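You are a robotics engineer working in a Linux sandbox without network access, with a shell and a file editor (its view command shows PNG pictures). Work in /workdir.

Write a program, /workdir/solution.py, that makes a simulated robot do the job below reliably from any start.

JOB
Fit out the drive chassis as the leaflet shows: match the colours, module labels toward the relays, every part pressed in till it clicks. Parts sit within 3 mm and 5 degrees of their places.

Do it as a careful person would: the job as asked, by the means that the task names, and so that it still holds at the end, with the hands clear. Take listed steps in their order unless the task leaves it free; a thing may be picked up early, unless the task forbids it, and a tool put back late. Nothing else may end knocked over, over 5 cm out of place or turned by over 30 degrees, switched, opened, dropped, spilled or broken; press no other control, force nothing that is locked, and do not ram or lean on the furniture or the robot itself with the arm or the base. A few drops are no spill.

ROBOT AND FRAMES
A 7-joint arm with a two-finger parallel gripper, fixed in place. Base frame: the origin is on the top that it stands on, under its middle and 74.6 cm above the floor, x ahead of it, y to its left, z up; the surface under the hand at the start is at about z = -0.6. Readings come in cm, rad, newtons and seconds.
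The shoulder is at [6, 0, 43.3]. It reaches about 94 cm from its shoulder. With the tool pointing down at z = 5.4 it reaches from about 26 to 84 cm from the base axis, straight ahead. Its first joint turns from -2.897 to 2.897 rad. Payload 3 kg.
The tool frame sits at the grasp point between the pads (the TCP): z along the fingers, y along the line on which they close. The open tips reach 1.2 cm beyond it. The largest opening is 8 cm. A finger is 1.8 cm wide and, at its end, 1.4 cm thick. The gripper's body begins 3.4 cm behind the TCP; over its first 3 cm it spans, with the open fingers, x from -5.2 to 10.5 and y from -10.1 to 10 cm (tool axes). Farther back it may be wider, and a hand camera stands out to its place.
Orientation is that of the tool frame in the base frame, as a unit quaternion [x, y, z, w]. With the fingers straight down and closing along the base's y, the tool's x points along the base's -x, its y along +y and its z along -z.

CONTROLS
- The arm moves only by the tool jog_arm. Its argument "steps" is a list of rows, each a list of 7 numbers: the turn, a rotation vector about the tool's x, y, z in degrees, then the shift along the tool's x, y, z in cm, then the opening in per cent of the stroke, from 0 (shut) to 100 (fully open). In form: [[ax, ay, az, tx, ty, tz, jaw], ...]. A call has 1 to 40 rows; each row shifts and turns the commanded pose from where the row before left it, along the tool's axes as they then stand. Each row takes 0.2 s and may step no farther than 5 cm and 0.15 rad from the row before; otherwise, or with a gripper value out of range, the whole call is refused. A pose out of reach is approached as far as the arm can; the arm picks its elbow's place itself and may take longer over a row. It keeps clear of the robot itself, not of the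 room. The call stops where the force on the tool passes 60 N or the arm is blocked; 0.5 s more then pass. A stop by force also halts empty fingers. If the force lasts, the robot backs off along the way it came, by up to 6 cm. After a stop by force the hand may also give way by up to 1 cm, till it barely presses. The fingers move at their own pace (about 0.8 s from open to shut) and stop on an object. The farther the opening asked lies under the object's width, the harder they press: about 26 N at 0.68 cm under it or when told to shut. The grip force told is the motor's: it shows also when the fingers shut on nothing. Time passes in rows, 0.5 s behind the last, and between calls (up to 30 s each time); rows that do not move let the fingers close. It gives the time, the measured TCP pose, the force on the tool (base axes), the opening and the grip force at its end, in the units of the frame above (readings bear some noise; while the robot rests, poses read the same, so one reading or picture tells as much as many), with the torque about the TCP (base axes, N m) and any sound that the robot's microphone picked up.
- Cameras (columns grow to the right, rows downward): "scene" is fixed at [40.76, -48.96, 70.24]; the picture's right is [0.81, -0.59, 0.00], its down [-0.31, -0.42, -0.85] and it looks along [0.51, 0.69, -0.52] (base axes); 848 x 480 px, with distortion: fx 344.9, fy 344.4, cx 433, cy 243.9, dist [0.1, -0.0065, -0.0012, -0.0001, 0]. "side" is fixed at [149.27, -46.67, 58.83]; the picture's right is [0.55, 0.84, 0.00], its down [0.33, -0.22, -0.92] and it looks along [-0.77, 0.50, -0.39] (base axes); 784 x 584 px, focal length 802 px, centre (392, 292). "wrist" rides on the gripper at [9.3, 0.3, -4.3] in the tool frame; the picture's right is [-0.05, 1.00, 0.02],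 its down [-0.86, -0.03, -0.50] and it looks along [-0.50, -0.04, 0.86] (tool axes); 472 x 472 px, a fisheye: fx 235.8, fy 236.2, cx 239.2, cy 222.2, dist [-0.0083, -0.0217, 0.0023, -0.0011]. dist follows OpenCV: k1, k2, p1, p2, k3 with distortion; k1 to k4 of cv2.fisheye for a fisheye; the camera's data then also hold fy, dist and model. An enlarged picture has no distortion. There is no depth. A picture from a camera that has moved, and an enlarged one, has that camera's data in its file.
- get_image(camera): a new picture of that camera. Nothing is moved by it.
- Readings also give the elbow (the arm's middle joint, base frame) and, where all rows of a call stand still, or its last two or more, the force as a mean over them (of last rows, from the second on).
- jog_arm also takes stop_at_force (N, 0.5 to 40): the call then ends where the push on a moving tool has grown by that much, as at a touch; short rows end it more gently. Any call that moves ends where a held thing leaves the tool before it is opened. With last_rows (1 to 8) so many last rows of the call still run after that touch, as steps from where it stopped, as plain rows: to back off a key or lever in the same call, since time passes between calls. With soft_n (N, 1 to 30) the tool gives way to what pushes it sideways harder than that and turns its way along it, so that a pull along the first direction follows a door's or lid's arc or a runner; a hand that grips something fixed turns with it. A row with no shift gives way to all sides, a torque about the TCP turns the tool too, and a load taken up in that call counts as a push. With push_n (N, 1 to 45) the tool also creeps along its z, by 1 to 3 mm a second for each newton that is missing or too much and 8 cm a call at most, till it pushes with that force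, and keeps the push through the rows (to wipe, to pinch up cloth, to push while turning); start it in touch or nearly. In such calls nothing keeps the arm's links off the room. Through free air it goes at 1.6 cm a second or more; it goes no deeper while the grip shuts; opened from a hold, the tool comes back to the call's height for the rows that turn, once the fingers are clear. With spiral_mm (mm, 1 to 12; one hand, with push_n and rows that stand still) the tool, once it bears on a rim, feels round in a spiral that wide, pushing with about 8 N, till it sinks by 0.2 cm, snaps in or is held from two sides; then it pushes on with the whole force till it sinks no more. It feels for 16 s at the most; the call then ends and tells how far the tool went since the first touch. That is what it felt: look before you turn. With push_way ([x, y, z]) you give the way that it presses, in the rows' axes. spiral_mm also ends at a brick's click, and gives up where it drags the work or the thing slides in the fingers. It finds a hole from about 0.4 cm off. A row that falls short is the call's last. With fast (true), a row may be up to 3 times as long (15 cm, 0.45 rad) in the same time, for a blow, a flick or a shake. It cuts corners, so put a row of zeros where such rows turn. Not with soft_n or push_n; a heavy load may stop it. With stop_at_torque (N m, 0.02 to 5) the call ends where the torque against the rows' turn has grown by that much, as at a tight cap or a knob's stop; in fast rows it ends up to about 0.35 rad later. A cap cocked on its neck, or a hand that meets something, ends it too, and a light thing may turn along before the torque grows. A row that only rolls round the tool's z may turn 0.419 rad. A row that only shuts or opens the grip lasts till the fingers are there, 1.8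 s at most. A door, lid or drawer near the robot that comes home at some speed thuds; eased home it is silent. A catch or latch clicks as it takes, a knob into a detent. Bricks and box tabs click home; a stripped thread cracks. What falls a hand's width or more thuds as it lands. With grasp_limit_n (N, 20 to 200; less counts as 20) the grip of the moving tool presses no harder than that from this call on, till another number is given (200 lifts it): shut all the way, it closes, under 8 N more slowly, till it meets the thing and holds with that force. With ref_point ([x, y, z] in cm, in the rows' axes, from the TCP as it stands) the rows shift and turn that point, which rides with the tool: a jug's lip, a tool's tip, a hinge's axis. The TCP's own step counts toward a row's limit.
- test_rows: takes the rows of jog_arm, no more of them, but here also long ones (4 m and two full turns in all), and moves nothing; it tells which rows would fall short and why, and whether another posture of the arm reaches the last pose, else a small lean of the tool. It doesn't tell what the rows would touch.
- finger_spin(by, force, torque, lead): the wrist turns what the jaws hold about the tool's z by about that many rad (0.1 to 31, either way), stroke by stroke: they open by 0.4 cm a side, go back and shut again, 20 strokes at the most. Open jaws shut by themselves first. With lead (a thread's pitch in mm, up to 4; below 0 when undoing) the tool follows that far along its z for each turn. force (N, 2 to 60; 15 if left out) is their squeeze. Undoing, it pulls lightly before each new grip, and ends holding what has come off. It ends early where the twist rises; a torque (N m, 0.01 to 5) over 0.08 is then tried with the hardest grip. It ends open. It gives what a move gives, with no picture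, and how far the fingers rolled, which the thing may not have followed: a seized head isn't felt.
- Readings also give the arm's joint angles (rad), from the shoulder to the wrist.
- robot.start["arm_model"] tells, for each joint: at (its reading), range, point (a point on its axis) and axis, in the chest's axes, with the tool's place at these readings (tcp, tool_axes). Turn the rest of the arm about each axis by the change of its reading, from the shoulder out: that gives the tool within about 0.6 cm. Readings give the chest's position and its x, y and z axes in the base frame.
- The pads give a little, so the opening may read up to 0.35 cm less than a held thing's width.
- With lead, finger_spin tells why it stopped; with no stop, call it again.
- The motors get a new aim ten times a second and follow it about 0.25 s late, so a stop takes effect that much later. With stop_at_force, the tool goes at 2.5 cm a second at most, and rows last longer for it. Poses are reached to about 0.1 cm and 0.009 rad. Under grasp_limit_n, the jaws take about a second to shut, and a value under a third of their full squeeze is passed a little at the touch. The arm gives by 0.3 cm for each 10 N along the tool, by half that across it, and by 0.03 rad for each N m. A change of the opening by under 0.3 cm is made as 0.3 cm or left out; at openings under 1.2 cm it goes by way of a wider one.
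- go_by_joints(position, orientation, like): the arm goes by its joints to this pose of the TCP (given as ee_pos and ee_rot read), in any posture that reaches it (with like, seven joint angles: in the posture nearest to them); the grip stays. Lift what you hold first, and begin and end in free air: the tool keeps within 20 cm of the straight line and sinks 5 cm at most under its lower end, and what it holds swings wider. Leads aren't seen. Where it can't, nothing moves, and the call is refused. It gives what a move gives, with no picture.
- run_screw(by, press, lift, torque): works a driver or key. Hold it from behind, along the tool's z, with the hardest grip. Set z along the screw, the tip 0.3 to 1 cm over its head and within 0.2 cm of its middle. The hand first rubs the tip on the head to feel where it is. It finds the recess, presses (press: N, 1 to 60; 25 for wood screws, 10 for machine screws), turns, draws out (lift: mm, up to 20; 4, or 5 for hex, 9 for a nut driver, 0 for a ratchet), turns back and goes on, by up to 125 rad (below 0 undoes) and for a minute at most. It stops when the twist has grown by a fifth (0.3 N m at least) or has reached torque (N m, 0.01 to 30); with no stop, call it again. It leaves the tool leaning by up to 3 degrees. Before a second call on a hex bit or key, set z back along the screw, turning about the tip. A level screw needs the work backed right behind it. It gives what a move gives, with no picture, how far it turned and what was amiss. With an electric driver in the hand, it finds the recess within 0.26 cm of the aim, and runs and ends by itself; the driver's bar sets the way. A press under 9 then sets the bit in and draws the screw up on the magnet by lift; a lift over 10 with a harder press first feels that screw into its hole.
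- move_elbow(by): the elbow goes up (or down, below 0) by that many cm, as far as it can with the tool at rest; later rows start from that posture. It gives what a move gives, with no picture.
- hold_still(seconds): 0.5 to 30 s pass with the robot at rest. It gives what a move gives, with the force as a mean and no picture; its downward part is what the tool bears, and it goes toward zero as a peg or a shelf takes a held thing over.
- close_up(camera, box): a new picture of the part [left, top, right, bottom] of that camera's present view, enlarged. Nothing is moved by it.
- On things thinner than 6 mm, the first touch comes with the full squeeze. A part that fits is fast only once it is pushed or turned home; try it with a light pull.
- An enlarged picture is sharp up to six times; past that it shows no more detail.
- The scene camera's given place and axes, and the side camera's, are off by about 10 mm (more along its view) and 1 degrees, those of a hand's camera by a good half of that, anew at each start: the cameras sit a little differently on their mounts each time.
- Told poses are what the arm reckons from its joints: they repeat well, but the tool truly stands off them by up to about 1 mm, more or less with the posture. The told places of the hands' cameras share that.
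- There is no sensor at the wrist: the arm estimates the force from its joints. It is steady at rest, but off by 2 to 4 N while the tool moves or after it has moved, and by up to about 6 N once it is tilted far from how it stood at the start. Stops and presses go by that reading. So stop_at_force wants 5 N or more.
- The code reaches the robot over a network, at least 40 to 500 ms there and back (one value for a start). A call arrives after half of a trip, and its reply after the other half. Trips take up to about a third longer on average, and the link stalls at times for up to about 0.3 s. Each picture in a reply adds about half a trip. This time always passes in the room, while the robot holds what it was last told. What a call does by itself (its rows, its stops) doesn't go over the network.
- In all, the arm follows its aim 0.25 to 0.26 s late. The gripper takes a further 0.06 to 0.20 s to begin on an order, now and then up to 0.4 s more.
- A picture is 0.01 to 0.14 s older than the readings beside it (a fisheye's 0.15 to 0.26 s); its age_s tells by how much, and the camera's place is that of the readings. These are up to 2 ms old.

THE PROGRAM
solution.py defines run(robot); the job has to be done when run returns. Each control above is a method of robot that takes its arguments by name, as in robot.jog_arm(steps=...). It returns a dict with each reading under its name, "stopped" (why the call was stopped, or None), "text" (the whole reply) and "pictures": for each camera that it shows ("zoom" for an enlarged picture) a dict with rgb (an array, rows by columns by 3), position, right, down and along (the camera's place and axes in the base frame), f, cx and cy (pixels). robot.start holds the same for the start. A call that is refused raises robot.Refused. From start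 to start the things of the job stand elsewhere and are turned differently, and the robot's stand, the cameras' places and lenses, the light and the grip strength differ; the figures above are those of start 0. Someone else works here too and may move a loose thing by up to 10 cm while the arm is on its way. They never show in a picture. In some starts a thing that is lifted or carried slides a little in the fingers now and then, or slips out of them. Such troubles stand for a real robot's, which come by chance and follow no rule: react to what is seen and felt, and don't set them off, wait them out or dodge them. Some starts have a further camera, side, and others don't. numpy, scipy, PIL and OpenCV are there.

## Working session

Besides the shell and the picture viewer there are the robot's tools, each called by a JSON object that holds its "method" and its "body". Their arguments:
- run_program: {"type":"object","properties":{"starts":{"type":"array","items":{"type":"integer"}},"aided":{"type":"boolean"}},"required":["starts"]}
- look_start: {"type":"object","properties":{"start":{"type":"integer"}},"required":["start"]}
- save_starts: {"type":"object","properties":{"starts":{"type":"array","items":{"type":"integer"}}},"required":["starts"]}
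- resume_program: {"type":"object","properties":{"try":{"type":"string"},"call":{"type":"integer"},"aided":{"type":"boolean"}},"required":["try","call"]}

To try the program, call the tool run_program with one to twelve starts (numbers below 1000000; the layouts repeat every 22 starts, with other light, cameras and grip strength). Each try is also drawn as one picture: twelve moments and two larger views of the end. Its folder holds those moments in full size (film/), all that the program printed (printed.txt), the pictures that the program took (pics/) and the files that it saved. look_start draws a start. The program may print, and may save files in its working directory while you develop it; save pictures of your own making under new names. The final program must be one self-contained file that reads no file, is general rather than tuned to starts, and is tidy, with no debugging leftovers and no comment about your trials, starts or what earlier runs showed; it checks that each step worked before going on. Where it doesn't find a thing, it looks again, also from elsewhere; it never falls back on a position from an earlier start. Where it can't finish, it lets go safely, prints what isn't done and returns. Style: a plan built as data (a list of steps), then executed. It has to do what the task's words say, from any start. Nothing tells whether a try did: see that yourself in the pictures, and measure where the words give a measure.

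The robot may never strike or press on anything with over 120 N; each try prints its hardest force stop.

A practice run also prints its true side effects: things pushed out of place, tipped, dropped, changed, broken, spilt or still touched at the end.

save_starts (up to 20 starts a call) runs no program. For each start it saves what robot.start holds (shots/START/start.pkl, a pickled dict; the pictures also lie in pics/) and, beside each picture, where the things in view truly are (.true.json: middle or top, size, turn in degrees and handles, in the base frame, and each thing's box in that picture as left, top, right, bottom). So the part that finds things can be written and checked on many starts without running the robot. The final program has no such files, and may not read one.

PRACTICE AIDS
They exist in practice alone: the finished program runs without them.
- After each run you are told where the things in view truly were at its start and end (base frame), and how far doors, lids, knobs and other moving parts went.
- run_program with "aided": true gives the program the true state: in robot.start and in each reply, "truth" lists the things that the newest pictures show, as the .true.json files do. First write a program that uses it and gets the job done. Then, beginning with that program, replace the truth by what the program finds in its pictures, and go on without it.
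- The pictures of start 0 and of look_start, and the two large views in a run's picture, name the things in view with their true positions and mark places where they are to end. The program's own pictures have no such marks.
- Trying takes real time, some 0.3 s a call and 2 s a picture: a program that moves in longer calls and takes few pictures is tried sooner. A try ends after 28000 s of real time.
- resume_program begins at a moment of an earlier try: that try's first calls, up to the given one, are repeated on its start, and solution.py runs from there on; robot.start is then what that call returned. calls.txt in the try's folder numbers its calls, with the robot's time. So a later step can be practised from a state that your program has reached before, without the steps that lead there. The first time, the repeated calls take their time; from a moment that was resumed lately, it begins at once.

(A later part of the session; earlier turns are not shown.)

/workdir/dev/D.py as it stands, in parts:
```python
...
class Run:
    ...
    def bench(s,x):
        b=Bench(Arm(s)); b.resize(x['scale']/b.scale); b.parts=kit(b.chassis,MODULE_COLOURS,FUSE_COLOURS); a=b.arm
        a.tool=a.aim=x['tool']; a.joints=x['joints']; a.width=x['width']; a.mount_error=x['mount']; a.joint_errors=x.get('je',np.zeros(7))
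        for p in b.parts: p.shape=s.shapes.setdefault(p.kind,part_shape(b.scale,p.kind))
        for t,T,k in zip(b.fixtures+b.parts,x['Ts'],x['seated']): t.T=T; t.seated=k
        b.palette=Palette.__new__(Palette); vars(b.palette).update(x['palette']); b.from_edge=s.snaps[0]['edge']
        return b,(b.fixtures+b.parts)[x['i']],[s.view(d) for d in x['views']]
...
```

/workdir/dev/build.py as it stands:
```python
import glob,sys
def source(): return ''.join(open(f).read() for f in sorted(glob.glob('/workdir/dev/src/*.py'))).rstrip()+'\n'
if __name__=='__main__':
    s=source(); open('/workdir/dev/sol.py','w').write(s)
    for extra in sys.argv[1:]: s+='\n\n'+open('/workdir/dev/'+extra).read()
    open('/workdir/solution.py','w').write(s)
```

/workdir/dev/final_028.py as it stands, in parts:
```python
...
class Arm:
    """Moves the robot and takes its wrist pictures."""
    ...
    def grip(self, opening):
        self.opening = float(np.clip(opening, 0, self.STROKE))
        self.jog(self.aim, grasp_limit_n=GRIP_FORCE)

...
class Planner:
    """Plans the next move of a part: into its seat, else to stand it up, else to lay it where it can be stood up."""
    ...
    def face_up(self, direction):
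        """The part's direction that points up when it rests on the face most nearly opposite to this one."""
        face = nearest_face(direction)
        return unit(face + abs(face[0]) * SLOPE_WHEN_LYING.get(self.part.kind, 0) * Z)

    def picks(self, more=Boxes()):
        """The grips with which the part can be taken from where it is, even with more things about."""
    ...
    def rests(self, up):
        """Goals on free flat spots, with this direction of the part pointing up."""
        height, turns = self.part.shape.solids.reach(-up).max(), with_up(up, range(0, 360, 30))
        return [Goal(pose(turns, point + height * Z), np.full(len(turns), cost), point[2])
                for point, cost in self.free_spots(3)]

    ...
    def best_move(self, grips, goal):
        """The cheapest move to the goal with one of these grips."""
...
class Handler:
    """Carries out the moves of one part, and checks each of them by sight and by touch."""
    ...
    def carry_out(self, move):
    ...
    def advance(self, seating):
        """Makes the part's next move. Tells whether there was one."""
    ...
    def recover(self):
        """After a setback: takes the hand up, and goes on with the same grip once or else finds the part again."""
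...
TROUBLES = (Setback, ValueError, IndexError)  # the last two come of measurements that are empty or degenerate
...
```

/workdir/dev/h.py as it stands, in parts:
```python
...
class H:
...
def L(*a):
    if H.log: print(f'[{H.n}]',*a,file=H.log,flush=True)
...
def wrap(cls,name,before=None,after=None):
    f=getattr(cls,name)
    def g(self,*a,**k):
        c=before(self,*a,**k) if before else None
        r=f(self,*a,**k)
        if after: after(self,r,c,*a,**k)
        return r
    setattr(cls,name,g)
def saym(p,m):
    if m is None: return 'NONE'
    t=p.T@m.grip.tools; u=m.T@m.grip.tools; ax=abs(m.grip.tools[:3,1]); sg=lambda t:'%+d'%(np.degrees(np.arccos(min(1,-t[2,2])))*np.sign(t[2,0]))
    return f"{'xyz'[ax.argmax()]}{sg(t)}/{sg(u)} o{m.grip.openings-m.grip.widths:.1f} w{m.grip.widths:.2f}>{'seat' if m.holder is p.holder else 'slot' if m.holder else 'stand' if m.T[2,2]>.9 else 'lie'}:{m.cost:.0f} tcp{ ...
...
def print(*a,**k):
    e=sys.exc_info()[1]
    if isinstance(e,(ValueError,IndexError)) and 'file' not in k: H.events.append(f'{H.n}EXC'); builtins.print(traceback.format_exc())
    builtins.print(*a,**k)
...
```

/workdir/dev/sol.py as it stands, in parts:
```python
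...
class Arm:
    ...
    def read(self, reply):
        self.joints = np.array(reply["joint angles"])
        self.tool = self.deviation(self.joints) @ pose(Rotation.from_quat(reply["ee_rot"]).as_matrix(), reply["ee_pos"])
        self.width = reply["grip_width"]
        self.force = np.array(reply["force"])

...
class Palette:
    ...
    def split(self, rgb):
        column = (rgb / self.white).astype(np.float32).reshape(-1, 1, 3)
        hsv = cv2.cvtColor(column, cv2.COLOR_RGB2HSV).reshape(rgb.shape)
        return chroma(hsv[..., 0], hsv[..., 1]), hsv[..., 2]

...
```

```bash
cd /workdir/dev && for a in "024_start198 438 459" "023_start202 286 298" "017_start149 188 199" "016_start137 354 368"; do echo "== $a"; W=210 ./lg $a 'sight|refit|truth' | grep -E 'PLAN|go_|left the|jog [0-9]+ \[' | tail -8; done; grep 'PLAN' ../runs/024_start198/log.txt | awk -F'[][]' '$2<456' | tail -1
```

```text
== 024_start198 438 459
[451] . jog 7 [ 57.89 -12.97 11.45] F [-0. 1. -3.] w 6.19 24 
[452] . go_ 0 [ 57.87 -12.99 15.31] F [ 0. -0. -2.] w 6.19 24 
[453] . go_ 0 [ 57.61 -13.53 15.35] F [-0. 2. -2.] w 6.19 25 
[454] . go_ 0 [ 56.96 -11.87 15.38] F [ 0. -2. -1.] w 6.19 24 
[455] . go_ 0 [ 57.81 -11.46 15.37] F [ 0. 1. -1.] w 6.19 24 
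[456] . go_ 0 [ 58.37 -12.84 14.46] F [-1. -0. -1.] w 4.69 0 heard: thud stopped: the held thing left the tool
[456] SETBACK the held thing left the tool; the commanded pose is now the measured one
yellow module: the held thing left the tool; the commanded pose is now the measured one
== 023_start202 286 298
[291] . jog 6 [ 45.09 -23.08 3.12] F [-1. -2. -0.] w 6.13 23 
[292] . jog 7 [ 45.05 -22.99 11.12] F [-1. -2. 0.] w 6.13 24 
[293] . go_ 0 [ 45.07 -22.98 15.04] F [-1. -2. 0.] w 6.13 23 
[294] . go_ 0 [ 43.81 -25.8 15.03] F [-0. 0. -1.] w 6.13 23 
[295] . go_ 0 [ 45.27 -25.96 15.07] F [-2. -1. 1.] w 6.13 23 
[296] . go_ 0 [ 47.07 -28.59 14.97] F [1. 2. 1.] w 5.08 0 heard: thud, thud stopped: the held thing left the tool
[296] SETBACK the held thing left the tool; the commanded pose is now the measured one
white module: the held thing left the tool; the commanded pose is now the measured one
== 017_start149 188 199
[193] . jog 6 [57.24 6.64 3.85] F [-2. 0. -0.] w 5.95 25 
[194] . jog 8 [57.22 6.68 12.38] F [-0. 0. 0.] w 5.95 24 
[195] . go_ 0 [57.25 6.64 15.81] F [-2. -0. 0.] w 5.95 25 
[196] . go_ 0 [57.95 2.28 15.69] F [-1. 1. 0.] w 5.95 25 
[197] . go_ 0 [58.44 1.26 15.45] F [-1. 0. 1.] w 4.45 0 heard: thud stopped: the held thing left the tool
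[197] SETBACK the held thing left the tool; the commanded pose is now the measured one
white module: the held thing left the tool; the commanded pose is now the measured one
[199] . jog 6 [58.49 1.22 17.44] F [-1. 0. 2.] w 0.0 21 
== 016_start137 354 368
[362] . jog 8 [ 47.2 -18.23 12.09] F [-0. 1. -2.] w 6.36 53 
[363] . go_ 0 [ 47.18 -18.24 20.26] F [-1. -0. -1.] w 6.36 53 
[364] . go_ 0 [ 53.19 -15.42 17.5 ] F [-0. 2. -4.] w 6.36 53 
[365] . go_ 0 [ 54.71 -28.56 20.24] F [-1. 3. -7.] w 6.36 53 
[366] . go_ 0 [ 54.66 -28.57 14.54] F [-2. 3. -4.] w 2.22 0 heard: thud stopped: the held thing left the tool
[366] SETBACK the held thing left the tool; the commanded pose is now the measured one
teal module: the held thing left the tool; the commanded pose is now the measured one
[368] . jog 1 [ 54.66 -28.56 14.52] F [-2. 2. -4.] w 0.0 41 
[436] PLAN yellow module y-30/+60 o1.6 w6.19>stand:6 tcp[0.82 0.   0.95] to[ 57.   -12.5    2.38] 724
```

```bash
cd /workdir/dev && python3 - <<'EOF'
import re
S={}
for l in open('/tmp/slips.txt'):
    a=l.split()
    if a[2]!='modu': continue
    r=a[0].replace(':','_start'); L=open(f'/workdir/runs/{r}/log.txt').read().split('\n'); prev=None
    for k in L:
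        m=re.match(r'\[(\d+)\] +\. (\w+) .* w ([\d.-]+) (\S+)(.*)',k)
        if not m: continue
        if m[1]==a[1]: print(a[0],a[3],a[4],a[5],a[8],'w',prev[3],prev[4],'>',m[3],m[4],m[5].count('thud'))
        prev=m
EOF
```

```text
016:137 y-30/+60 go_ t11+1.5 off0 w 6.36 53 > 2.22 0 1
016:142 y-29/+60 go_ t8+3.0 offnan w 6.38 63 > 0.73 0 1
016:153 y+5/-7 go_ t7+1.3 off10 w 5.94 39 > 0.84 0 1
017:149 y-29/+60 go_ t8+1.4 offnan w 5.95 25 > 4.45 0 1
017:149 x+0/+0 jog t1+1.9 off1 w 2.4 24 > 1.15 0 0
017:150 y-30/+60 jog t2+2.2 off2 w 6.36 22 > 4.76 0 0
017:150 y+0/+0 jog t2+0.5 off0 w 6.36 0 > 5.15 0 0
017:152 x+0/+0 jog t2+1.3 off1 w 2.55 24 > 1.06 0 0
018:143 x+0/+0 jog t2+1.4 off1 w 2.51 25 > 1.35 0 0
018:143 y+45/-45 go_ t4+1.6 off10 w 6.16 25 > 5.1 0 1
018:149 x+0/+0 go_ t4+2.3 off0 w 2.4 24 > 0.75 0 0
018:149 x+0/+0 go_ t4+1.9 off0 w 2.35 22 > 1.0 0 0
018:160 y+44/-45 go_ t8+1.8 off4 w 6.12 25 > 5.0 0 1
020:167 y-37/+52 jog t2+0.5 off0 w 5.85 0 > 4.86 0 0
020:167 y+45/-45 jog t15+1.2 off4 w 6.33 25 > 5.82 0 1
020:167 y-30/+60 jog t2+1.6 off1 w 6.33 25 > 4.83 0 0
020:167 y+52/-37 jog t2+1.6 off0 w 6.33 25 > 4.83 0 0
020:169 x+17/+0 go_ t4+2.5 off2 w 2.59 24 > 1.12 0 0
020:174 y+30/-60 jog t11+3.1 off6 w 6.25 19 > 5.35 0 0
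022:181 x+0/+0 go_ t4+1.9 off9 w 2.58 20 > 1.68 0 0
023:182 x+0/+0 go_ t4+1.8 off1 w 2.51 23 > 0.46 0 0
023:186 y-30/+60 jog t2+1.6 off1 w 6.37 25 > 5.41 0 0
023:188 y+7/+7 go_ t4+2.3 off0 w 6.2 23 > 5.14 0 1
023:189 x+0/+0 go_ t4+1.6 off2 w 2.56 25 > 0.0 20 0
023:189 x+0/+0 jog t2+1.6 off4 w 2.56 24 > 0.0 13 0
023:189 y-30/+60 jog t2+2.0 off2 w 6.32 25 > 0.0 18 0
023:202 y-29/+60 go_ t8+2.0 off13 w 6.13 23 > 5.08 0 2
023:202 x+0/+0 go_ t4+1.8 off3 w 2.5 21 > 1.32 0 1
023:202 x+37/-52 jog t14+3.4 off7 w 2.5 24 > 1.7 0 0
024:192 y+37/-52 go_ t9+2.0 off7 w 6.21 21 > 5.04 0 1
024:196 y+37/-52 go_ t8+1.4 off10 w 6.27 21 > 1.33 0 1
024:196 x+0/+0 go_ t4+2.4 off6 w 2.55 21 > 0.0 15 1
024:198 y-30/+60 go_ t11+1.5 offnan w 6.19 24 > 4.69 0 1
024:198 x+0/+0 jog t2+1.7 off6 w 2.51 24 > 1.03 0 0
024:198 x+45/-45 go_ t4+1.5 off6 w 2.51 23 > 1.01 0 1
024:213 x+0/+0 jog t2+2.0 off0 w 2.6 22 > 0.0 5 0
025:193 x+0/+0 go_ t6+2.2 off0 w 2.42 24 > 1.25 0 0
025:199 x+0/+0 go_ t3+1.4 off12 w 2.48 20 > 0.0 11 0
025:203 y+15/+15 go_ t10+1.2 off1 w 6.36 23 > 4.72 0 1
026:216 x+0/+0 go_ t4+1.6 off10 w 2.57 22 > 1.39 0 0
026:216 x+0/+0 go_ t3+1.4 off4 w 2.57 22 > 1.42 0 0
026:216 y-30/+60 go_ t4+2.0 off4 w 6.34 22 > 5.28 0 0
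026:216 x+0/+0 go_ t3+1.8 off4 w 2.57 22 > 1.52 0 0
026:216 x+0/+0 go_ t5+2.2 off1 w 2.57 22 > 1.16 0 0
```

```bash
cd /workdir/dev && export OMP_NUM_THREADS=1 OPENBLAS_NUM_THREADS=1 && cat > f5.py <<'EOF'
H.mode='A'
Arm.holding=property(lambda s: s.width>s.opening+(0.3 if s.opening==0 else 0.2))
def _after_hold(s,r,c,T):
    a=s.arm
    if H.mode=='B' and a.opening==0 and a.width>1.7: a.grip(a.width-0.38)
wrap(Handler,'hold',after=_after_hold)
def cycles(bench):
    mods=list(bench.parts[:4]); n=0
    while mods and time.time()-H.t0<1500:
        part=mods[0]; h=Handler(bench,part); n+=1; H.mode='AB'[n//2%2]; L('MODE',H.mode)
        try:
            if part.T is None: mods.pop(0); continue
            pl=Planner(bench,part); pl.grips=pl.grips[(abs(pl.grips.tools[:,1,1])>.9)&(pl.grips.tools[:,2,0]>.8)&(pl.grips.costs<4)]
            g=pl.picks(); standing=part.T[2,2]>.9
            goals=[x for side in (X,-X) for x in pl.rests(pl.face_up(side))[:1]] if standing else pl.rests(Z)[:1]
            m=min((pl.best_move(g,x) for x in goals),key=lambda m:m.cost) if len(g.costs) else None
            if m and m.cost<np.inf: L('PLAN',part.name,saym(part,m)); h.carry_out(m); part.misses=0
            else:
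                part.misses=getattr(part,'misses',0)+1
                if part.misses>2 or not h.advance(False): mods.append(mods.pop(0))
                if part.misses>5: mods.remove(part)
        except TROUBLES as why:
            for k in range(2):
                try:
                    h.fresh_grip=False; h.recover(); break
                except TROUBLES as why:
                    if part.T is None: break
_plan_for=plan_for
def plan_for(parts,trays): return _plan_for(parts,trays)[:15]+[(cycles,),(withdraw,)]
EOF
grep -n -A8 "^class Thing" src/*.py | head -14; python3 build.py h.py f5.py
```

```text
src/50_fixtures.py:9:class Thing:
src/50_fixtures.py-10-    """A fixture, or a part with the thing that takes it and its place in that, at full size."""
src/50_fixtures.py-11-    name: str
src/50_fixtures.py-12-    kind: str
src/50_fixtures.py-13-    colour: str = ""
src/50_fixtures.py-14-    holder: "Thing" = None
src/50_fixtures.py-15-    place: tuple = ()
src/50_fixtures.py-16-    shape: Shape = None
src/50_fixtures.py-17-    T: np.ndarray = None
```

{"method": "run_program", "body": {"starts": [149,167,189,198,202,216], "aided": true}}

```text
start 149: the program ran to its end; ended at 1324 s after 839 calls; force stops 0; side effects: none; picture: runs/029_start149/film.png
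truly, at the start (base frame, cm): drive chassis middle [38.8, 39.8, 2.0], turned -57.0 degrees; white power module middle [56.4, 7.3, 1.0], turned 139.0 degrees; orange drive module middle [61.2, 32.2, 1.0], turned -16.0 degrees; yellow drive module middle [70.0, 18.0, 1.0], turned -164.0 degrees; teal drive module middle [42.4, 6.3, 1.0], turned -145.0 degrees; white terminal plug middle [35.6, 62.6, 0.6], turned 107.0 degrees; orange terminal plug middle [32.7, 66.3, 0.6], turned 48.0 degrees; yellow terminal plug middle [13.6, 68.6, 0.6], turned -72.0 degrees; teal terminal plug middle [31.2, 73.1, 0.6], turned -45.0 degrees; plug-in relay middle [24.0, 55.7, 2.9], turned -51.0 degrees; plug-in relay middle [16.9, 64.3, 2.9], turned 125.0 degrees; plug-in relay middle [17.9, 50.7, 2.9], turned -51.0 degrees; red flat fuse middle [24.0, 47.7, 0.3], turned -28.0 degrees; blue flat fuse middle [19.4, 44.4, 0.3], turned -48.0 degrees; clock battery middle [8.7, 59.5, 3.2], turned 170.0 degrees; drive chassis leaflet middle [13.8, 22.8, 13.1], turned 133.0 degrees
truly, at the end (base frame, cm): drive chassis middle [38.8, 39.8, 2.0], turned -57.0 degrees; white power module middle [60.0, -11.0, 2.7], turned 120.0 degrees; orange drive module middle [61.2, 32.2, 1.0], turned -16.0 degrees; yellow drive module middle [70.0, 18.0, 1.0], turned -164.0 degrees; teal drive module middle [42.4, 6.3, 1.0], turned -145.0 degrees; white terminal plug middle [35.6, 62.6, 0.6], turned 107.0 degrees; orange terminal plug middle [32.7, 66.3, 0.6], turned 48.0 degrees; yellow terminal plug middle [13.6, 68.6, 0.6], turned -72.0 degrees; teal terminal plug middle [31.2, 73.1, 0.6], turned -45.0 degrees; plug-in relay middle [24.0, 55.7, 2.9], turned -51.0 degrees; plug-in relay middle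 [16.9, 64.3, 2.9], turned 125.0 degrees; plug-in relay middle [17.9, 50.7, 2.9], turned -51.0 degrees; red flat fuse middle [24.0, 47.7, 0.3], turned -28.0 degrees; blue flat fuse middle [19.4, 44.4, 0.3], turned -48.0 degrees; clock battery middle [8.7, 59.5, 3.2], turned 170.0 degrees
839 1548 -------------- 231s 415s 525s

start 167: the program ran to its end; ended at 1284 s after 903 calls; force stops 0; side effects: none; picture: runs/029_start167/film.png
truly, at the start (base frame, cm): drive chassis middle [55.2, 4.1, 1.5], turned 114.0 degrees; white power module middle [48.0, -29.7, 3.4], turned 108.0 degrees; orange drive module middle [65.3, -10.2, 2.3], turned 87.0 degrees; yellow drive module middle [66.7, -35.2, 0.5], turned 110.0 degrees; teal drive module middle [32.9, -24.3, 0.5], turned -177.0 degrees; white terminal plug middle [66.1, 23.8, 0.0], turned 157.0 degrees; orange terminal plug middle [62.3, 41.7, 0.0], turned 69.0 degrees; yellow terminal plug middle [53.0, 29.9, 1.7], turned -88.0 degrees; teal terminal plug middle [60.4, 23.9, 1.7], turned -90.0 degrees; plug-in relay middle [52.9, 24.0, 2.5], turned -90.0 degrees; plug-in relay middle [51.4, 41.5, 0.3], turned 179.0 degrees; plug-in relay middle [40.6, 41.5, 0.3], turned -178.0 degrees; red flat fuse middle [36.3, 33.9, -0.3], turned 3.0 degrees; blue flat fuse middle [44.6, 28.9, 1.8], turned -90.0 degrees; clock battery middle [44.9, 39.1, 2.8], turned 51.0 degrees; chassis plug board middle [51.5, 29.9, 0.2], turned 90.0 degrees
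truly, at the end (base frame, cm): drive chassis middle [55.2, 4.1, 1.5], turned 114.0 degrees; white power module middle [52.6, -24.6, 4.2], turned 120.0 degrees; orange drive module middle [65.3, -10.2, 2.3], turned 87.0 degrees; yellow drive module middle [66.7, -35.2, 0.5], turned 110.0 degrees; teal drive module middle [32.9, -24.3, 0.5], turned -177.0 degrees; white terminal plug middle [66.1, 23.8, 0.0], turned 157.0 degrees; orange terminal plug middle [62.3, 41.7, 0.0], turned 69.0 degrees; yellow terminal plug middle [53.0, 29.9, 1.7], turned -88.0 degrees; teal terminal plug middle [60.4, 23.9, 1.7], turned -90.0 degrees; plug-in relay middle [52.9, 24.0, 2.5], turned -90.0 degrees; plug-in relay middle [51.4, 41.5, 0.3], turned 179.0 degrees; plug-in relay middle [40.6, 41.5, 0.3], turned -178.0 degrees; red flat fuse middle [36.3, 33.9, -0.3], turned 3.0 degrees; blue flat fuse middle [44.6, 28.9, 1.8], turned -90.0 degrees; clock battery middle [44.9, 39.1, 2.8], turned 51.0 degrees
903 1546 --------------

start 189: the program ran to its end; ended at 1326 s after 839 calls; force stops 0; side effects: none; picture: runs/029_start189/film.png
truly, at the start (base frame, cm): drive chassis middle [55.2, 4.1, 1.5], turned 114.0 degrees; white power module middle [48.0, -29.7, 3.4], turned 108.0 degrees; orange drive module middle [66.0, -10.9, 2.4], turned 90.0 degrees; yellow drive module middle [68.6, -35.7, 0.5], turned 90.0 degrees; teal drive module middle [33.6, -23.8, 0.5], turned -171.0 degrees; white terminal plug middle [66.1, 23.8, 0.0], turned 157.0 degrees; orange terminal plug middle [62.3, 41.7, 0.0], turned 69.0 degrees; yellow terminal plug middle [53.0, 29.9, 1.7], turned -88.0 degrees; teal terminal plug middle [60.4, 23.9, 1.7],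 turned -90.0 degrees; plug-in relay middle [52.9, 24.0, 2.5], turned -90.0 degrees; plug-in relay middle [51.4, 41.5, 0.3], turned 179.0 degrees; plug-in relay middle [40.6, 41.3, 0.3], turned -178.0 degrees; red flat fuse middle [35.7, 33.9, -0.3], turned 3.0 degrees; blue flat fuse middle [44.6, 28.9, 1.8], turned -90.0 degrees; clock battery middle [44.9, 39.1, 2.8], turned 51.0 degrees; chassis module board middle [52.5, -23.9, 0.2], turned 108.0 degrees
truly, at the end (base frame, cm): drive chassis middle [55.2, 4.1, 1.5], turned 114.0 degrees; white power module middle [53.8, -28.4, 2.5], turned 119.0 degrees; orange drive module middle [66.0, -10.9, 2.4], turned 90.0 degrees; yellow drive module middle [68.6, -35.7, 0.5], turned 90.0 degrees; teal drive module middle [33.6, -23.8, 0.5], turned -171.0 degrees; white terminal plug middle [66.1, 23.8, 0.0], turned 157.0 degrees; orange terminal plug middle [62.3, 41.7, 0.0], turned 69.0 degrees; yellow terminal plug middle [53.0, 29.9, 1.7], turned -88.0 degrees; teal terminal plug middle [60.4, 23.9, 1.7], turned -90.0 degrees; plug-in relay middle [52.9, 24.0, 2.5], turned -90.0 degrees; plug-in relay middle [51.4, 41.5, 0.3], turned 179.0 degrees; plug-in relay middle [40.6, 41.3, 0.3], turned -178.0 degrees; red flat fuse middle [35.7, 33.9, -0.3], turned 3.0 degrees; blue flat fuse middle [44.6, 28.9, 1.8], turned -90.0 degrees; clock battery middle [44.9, 39.1, 2.8], turned 51.0 degrees
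839 1512 -------------- 533s 563s 710s 820:lie where it did

start 198: the program ran to its end; ended at 1350 s after 951 calls; force stops 0; side effects: none; picture: runs/029_start198/film.png
truly, at the start (base frame, cm): drive chassis middle [50.7, 13.8, 1.6], turned 103.0 degrees; white power module middle [12.2, 36.7, 0.6], turned -20.0 degrees; orange drive module middle [31.3, 6.8, 0.6], turned 35.0 degrees; yellow drive module middle [34.8, 18.3, 0.6], turned 165.0 degrees; teal drive module middle [29.9, 38.8, 0.6], turned -111.0 degrees; white terminal plug middle [65.1, 0.9, 0.1], turned -105.0 degrees; orange terminal plug middle [79.7, 4.0, 1.8], turned -7.0 degrees; yellow terminal plug middle [64.1, 18.6, 0.1], turned -146.0 degrees; teal terminal plug middle [73.6, -1.3, 0.1], turned 140.0 degrees; plug-in relay middle [87.6, 13.8, 0.4], turned 105.0 degrees; plug-in relay middle [80.9, 11.1, 2.6], turned 171.0 degrees; plug-in relay middle [79.6, 29.2, 0.4], turned -130.0 degrees; red flat fuse middle [71.8, 29.7, -0.1], turned 170.0 degrees; blue flat fuse middle [67.9, 30.6, -0.1], turned -97.0 degrees; clock battery middle [82.5, 21.2, 2.9], turned -165.0 degrees; chassis module board middle [22.9, 23.0, 0.3], turned -21.0 degrees
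truly, at the end (base frame, cm): drive chassis middle [50.7, 13.8, 1.6], turned 103.0 degrees; white power module middle [52.6, -7.1, 0.6], turned 129.0 degrees; orange drive module middle [31.3, 6.8, 0.6], turned 35.0 degrees; yellow drive module middle [34.8, 18.3, 0.6], turned 165.0 degrees; teal drive module middle [29.9, 38.8, 0.6], turned -111.0 degrees; white terminal plug middle [65.1, 0.9, 0.1], turned -105.0 degrees; orange terminal plug middle [79.7, 4.0, 1.8], turned -7.0 degrees; yellow terminal plug middle [64.1, 18.6, 0.1], turned -146.0 degrees; teal terminal plug middle [73.6, -1.3, 0.1], turned 140.0 degrees; plug-in relay middle [87.6, 13.8, 0.4], turned 105.0 degrees; plug-in relay middle [80.9, 11.1, 2.6], turned 171.0 degrees; plug-in relay middle [79.6, 29.2, 0.4], turned -130.0 degrees; red flat fuse middle [71.8, 29.7, -0.1], turned 170.0 degrees; blue flat fuse middle [67.9, 30.6, -0.1], turned -97.0 degrees; clock battery middle [82.5, 21.2, 2.9], turned -165.0 degrees
951 1534 -------------- 594s 834s

start 202: the program ran to its end; ended at 1368 s after 985 calls; force stops 0; side effects: none; picture: runs/029_start202/film.png
truly, at the start (base frame, cm): drive chassis middle [52.6, 19.7, 1.3], turned 111.0 degrees; white power module middle [45.0, -22.0, 0.3], turned -80.0 degrees; orange drive module middle [57.6, -17.8, 0.3], turned -119.0 degrees; yellow drive module middle [69.7, 3.6, 0.3], turned -128.0 degrees; teal drive module middle [39.5, 5.0, 0.9], turned 120.0 degrees; white terminal plug middle [54.9, 36.4, -0.2], turned -92.0 degrees; orange terminal plug middle [60.6, 49.4, -0.2], turned -122.0 degrees; yellow terminal plug middle [49.0, 32.9, -0.2], turned 4.0 degrees; teal terminal plug middle [58.8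, 44.5, -0.2], turned -166.0 degrees; plug-in relay middle [46.9, 40.4, 2.2], turned -79.0 degrees; plug-in relay middle [40.5, 56.8, 0.1], turned -148.0 degrees; plug-in relay middle [38.3, 32.6, 0.1], turned 177.0 degrees; red flat fuse middle [28.7, 51.0, -0.5], turned 30.0 degrees; blue flat fuse middle [31.1, 40.1, -0.5], turned -74.0 degrees; clock battery middle [38.6, 51.1, 2.6], turned 118.0 degrees; chassis plug board middle [44.4, 45.7, 0.0], turned 101.0 degrees
truly, at the end (base frame, cm): drive chassis middle [52.6, 19.7, 1.3], turned 111.0 degrees; white power module middle [43.5, -36.5, 0.3], turned -62.0 degrees; orange drive module middle [57.6, -17.8, 0.3], turned -119.0 degrees; yellow drive module middle [69.7, 3.6, 0.3], turned -128.0 degrees; teal drive module middle [39.5, 5.0, 0.9], turned 120.0 degrees; white terminal plug middle [54.9, 36.4, -0.2], turned -92.0 degrees; orange terminal plug middle [60.6, 49.4, -0.2], turned -122.0 degrees; yellow terminal plug middle [49.0, 32.9, -0.2], turned 4.0 degrees; teal terminal plug middle [58.8, 44.5, -0.2], turned -166.0 degrees; plug-in relay middle [46.9, 40.4, 2.2], turned -79.0 degrees; plug-in relay middle [40.5, 56.8, 0.1], turned -148.0 degrees; plug-in relay middle [38.3, 32.6, 0.1], turned 177.0 degrees; red flat fuse middle [28.7, 51.0, -0.5], turned 30.0 degrees; blue flat fuse middle [31.1, 40.1, -0.5], turned -74.0 degrees; clock battery middle [38.6, 51.1, 2.6], turned 118.0 degrees
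985 1527 -------------- 290s 585s

start 216: the program ran to its end; ended at 1319 s after 896 calls; force stops 0; side effects: none; picture: runs/029_start216/film.png
truly, at the start (base frame, cm): drive chassis middle [45.7, 37.4, 1.8], turned -138.0 degrees; white power module middle [39.6, 8.7, 0.8], turned 23.0 degrees; orange drive module middle [56.9, 24.6, 0.8], turned -53.0 degrees; yellow drive module middle [66.2, 9.8, 3.7], turned 120.0 degrees; teal drive module middle [46.3, 19.3, 0.8], turned 101.0 degrees; white terminal plug middle [40.5, 64.7, 0.3], turned -23.0 degrees; orange terminal plug middle [45.0, 56.7, 0.3], turned -13.0 degrees; yellow terminal plug middle [23.8, 59.4, 2.0], turned 135.0 degrees; teal terminal plug middle [31.5, 72.5, 0.3], turned -137.0 degrees; plug-in relay middle [28.3, 55.5, 2.8], turned -41.0 degrees; plug-in relay middle [19.4, 63.4, 2.8], turned -41.0 degrees; plug-in relay middle [22.8, 49.2, 2.8], turned -41.0 degrees; red flat fuse middle [11.3, 67.5, 0.0], turned 118.0 degrees; blue flat fuse middle [28.4, 44.4, 0.0], turned 35.0 degrees; clock battery middle [11.7, 58.6, 3.2], turned -13.0 degrees; drive chassis leaflet middle [18.7, 17.2, 12.8], turned 121.0 degrees
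truly, at the end (base frame, cm): drive chassis middle [45.7, 37.4, 1.8], turned -138.0 degrees; white power module middle [53.9, -21.6, 2.6], turned -150.0 degrees; orange drive module middle [56.9, 24.6, 0.8], turned -53.0 degrees; yellow drive module middle [66.2, 9.8, 3.7], turned 120.0 degrees; teal drive module middle [46.3, 19.3, 0.8], turned 101.0 degrees; white terminal plug middle [40.5, 64.7, 0.3], turned -23.0 degrees; orange terminal plug middle [45.0, 56.7, 0.3], turned -13.0 degrees; yellow terminal plug middle [23.8, 59.4, 2.0], turned 135.0 degrees; teal terminal plug middle [31.5, 72.5, 0.3], turned -137.0 degrees; plug-in relay middle [28.3, 55.5, 2.8], turned -41.0 degrees; plug-in relay middle [19.4, 63.4, 2.8], turned -41.0 degrees; plug-in relay middle [22.8, 49.2, 2.8], turned -41.0 degrees; red flat fuse middle [11.3, 67.5, 0.0], turned 118.0 degrees; blue flat fuse middle [28.4, 44.4, 0.0], turned 35.0 degrees; clock battery middle [11.7, 58.6, 3.2], turned -13.0 degrees
896 1518 -------------- 805s
```

```bash
cd /workdir/dev && cp final_028.py ../solution.py; python3 a19.py 029 | while read a n rest; do r=${a/:/_start}; m=$(awk -F'[][]' -v n=$n '/MODE/ && $2<n' ../runs/$r/log.txt | tail -1); echo "$a $n $rest $m"; done; grep -c MODE ../runs/029*/log.txt | tr '\n' ' '; grep -A22 "MODE B" ../runs/029_start149/log.txt | grep '\. ' | sed -n 5,14p | cut -c1-120
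```

```text
029:149 231 modu y+60/-30 go_ t7+2.0 z10 len1 off11 r59 [216] MODE B
029:149 415 modu y-30/+60 jog t3+1.7 z7 len0 off2 r57 [403] MODE B
029:149 525 modu y+60/-30 go_ t10+2.5 z12 len1 off8 r58 [509] MODE B
029:189 533 modu y+60/-30 go_ t5+2.6 z14 len1 off4 r50 [520] MODE A
029:189 563 modu y-30/+60 jog t3+1.6 z10 len0 off1 r50 [550] MODE B
029:189 710 modu y-30/+60 go_ t12+1.8 z12 len1 off4 r50 [693] MODE B
029:198 594 modu y+60/-30 go_ t5+1.9 z11 len1 off12 r42 [580] MODE B
029:198 834 modu y-30/+60 go_ t11+2.1 z11 len0 off8 r47 [818] MODE A
029:202 290 modu y+60/-30 go_ t6+1.3 z11 len0 off9 r46 [276] MODE A
029:202 585 modu y-30/+60 go_ t5+1.7 z11 len1 off7 r58 [571] MODE B
029:216 805 modu y-30/+60 go_ t9+1.8 z12 len0 off11 r45 [789] MODE B
../runs/029_start149/log.txt:20 ../runs/029_start167/log.txt:26 ../runs/029_start189/log.txt:23 ../runs/029_start198/log.txt:21 ../runs/029_start202/log.txt:23 ../runs/029_start216/log.txt:23 [220]   sight 0.85 d[ 0.14  0.04 -0.02] r[-0.  0. -0.]
[221]    . jog 11 12 [63.68 -4.26  7.54] F [-0.  1.  1.] w 7.55 0 
[222]   sight 0.69 d[-0.02 -0.03  0.02] r[ 0.  -0.   0.8]
[223]    . jog 1 [63.6  -4.33  7.25] F [-0.  2.  2.] w 7.55 0 
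[224]    . jog 15 8 [63.6  -4.31  3.76] F [0. 2. 1.] w 7.55 0 
[225]    . jog 1 [63.56 -4.34  3.76] F [-0. -0.  0.] w 5.95 24 
[226]    . jog 1 [63.56 -4.33  3.76] F [-0. -0.  0.] w 5.95 24 
[227]    . jog 6 [63.56 -4.32  5.72] F [-1.  1. -2.] w 5.95 25 
[228]    . jog 3 [63.58 -4.3   8.78] F [-1. -0. -1.] w 5.95 24 
[229]    . go_ 0 [63.63 -4.26  9.79] F [0. 2. 0.] w 5.95 24 
```

```bash
cd /workdir/dev; python3 build.py && cmp final_028.py ../solution.py && cmp ../runs/028_start244/solution.py ../solution.py && echo same
```

```text
same
```

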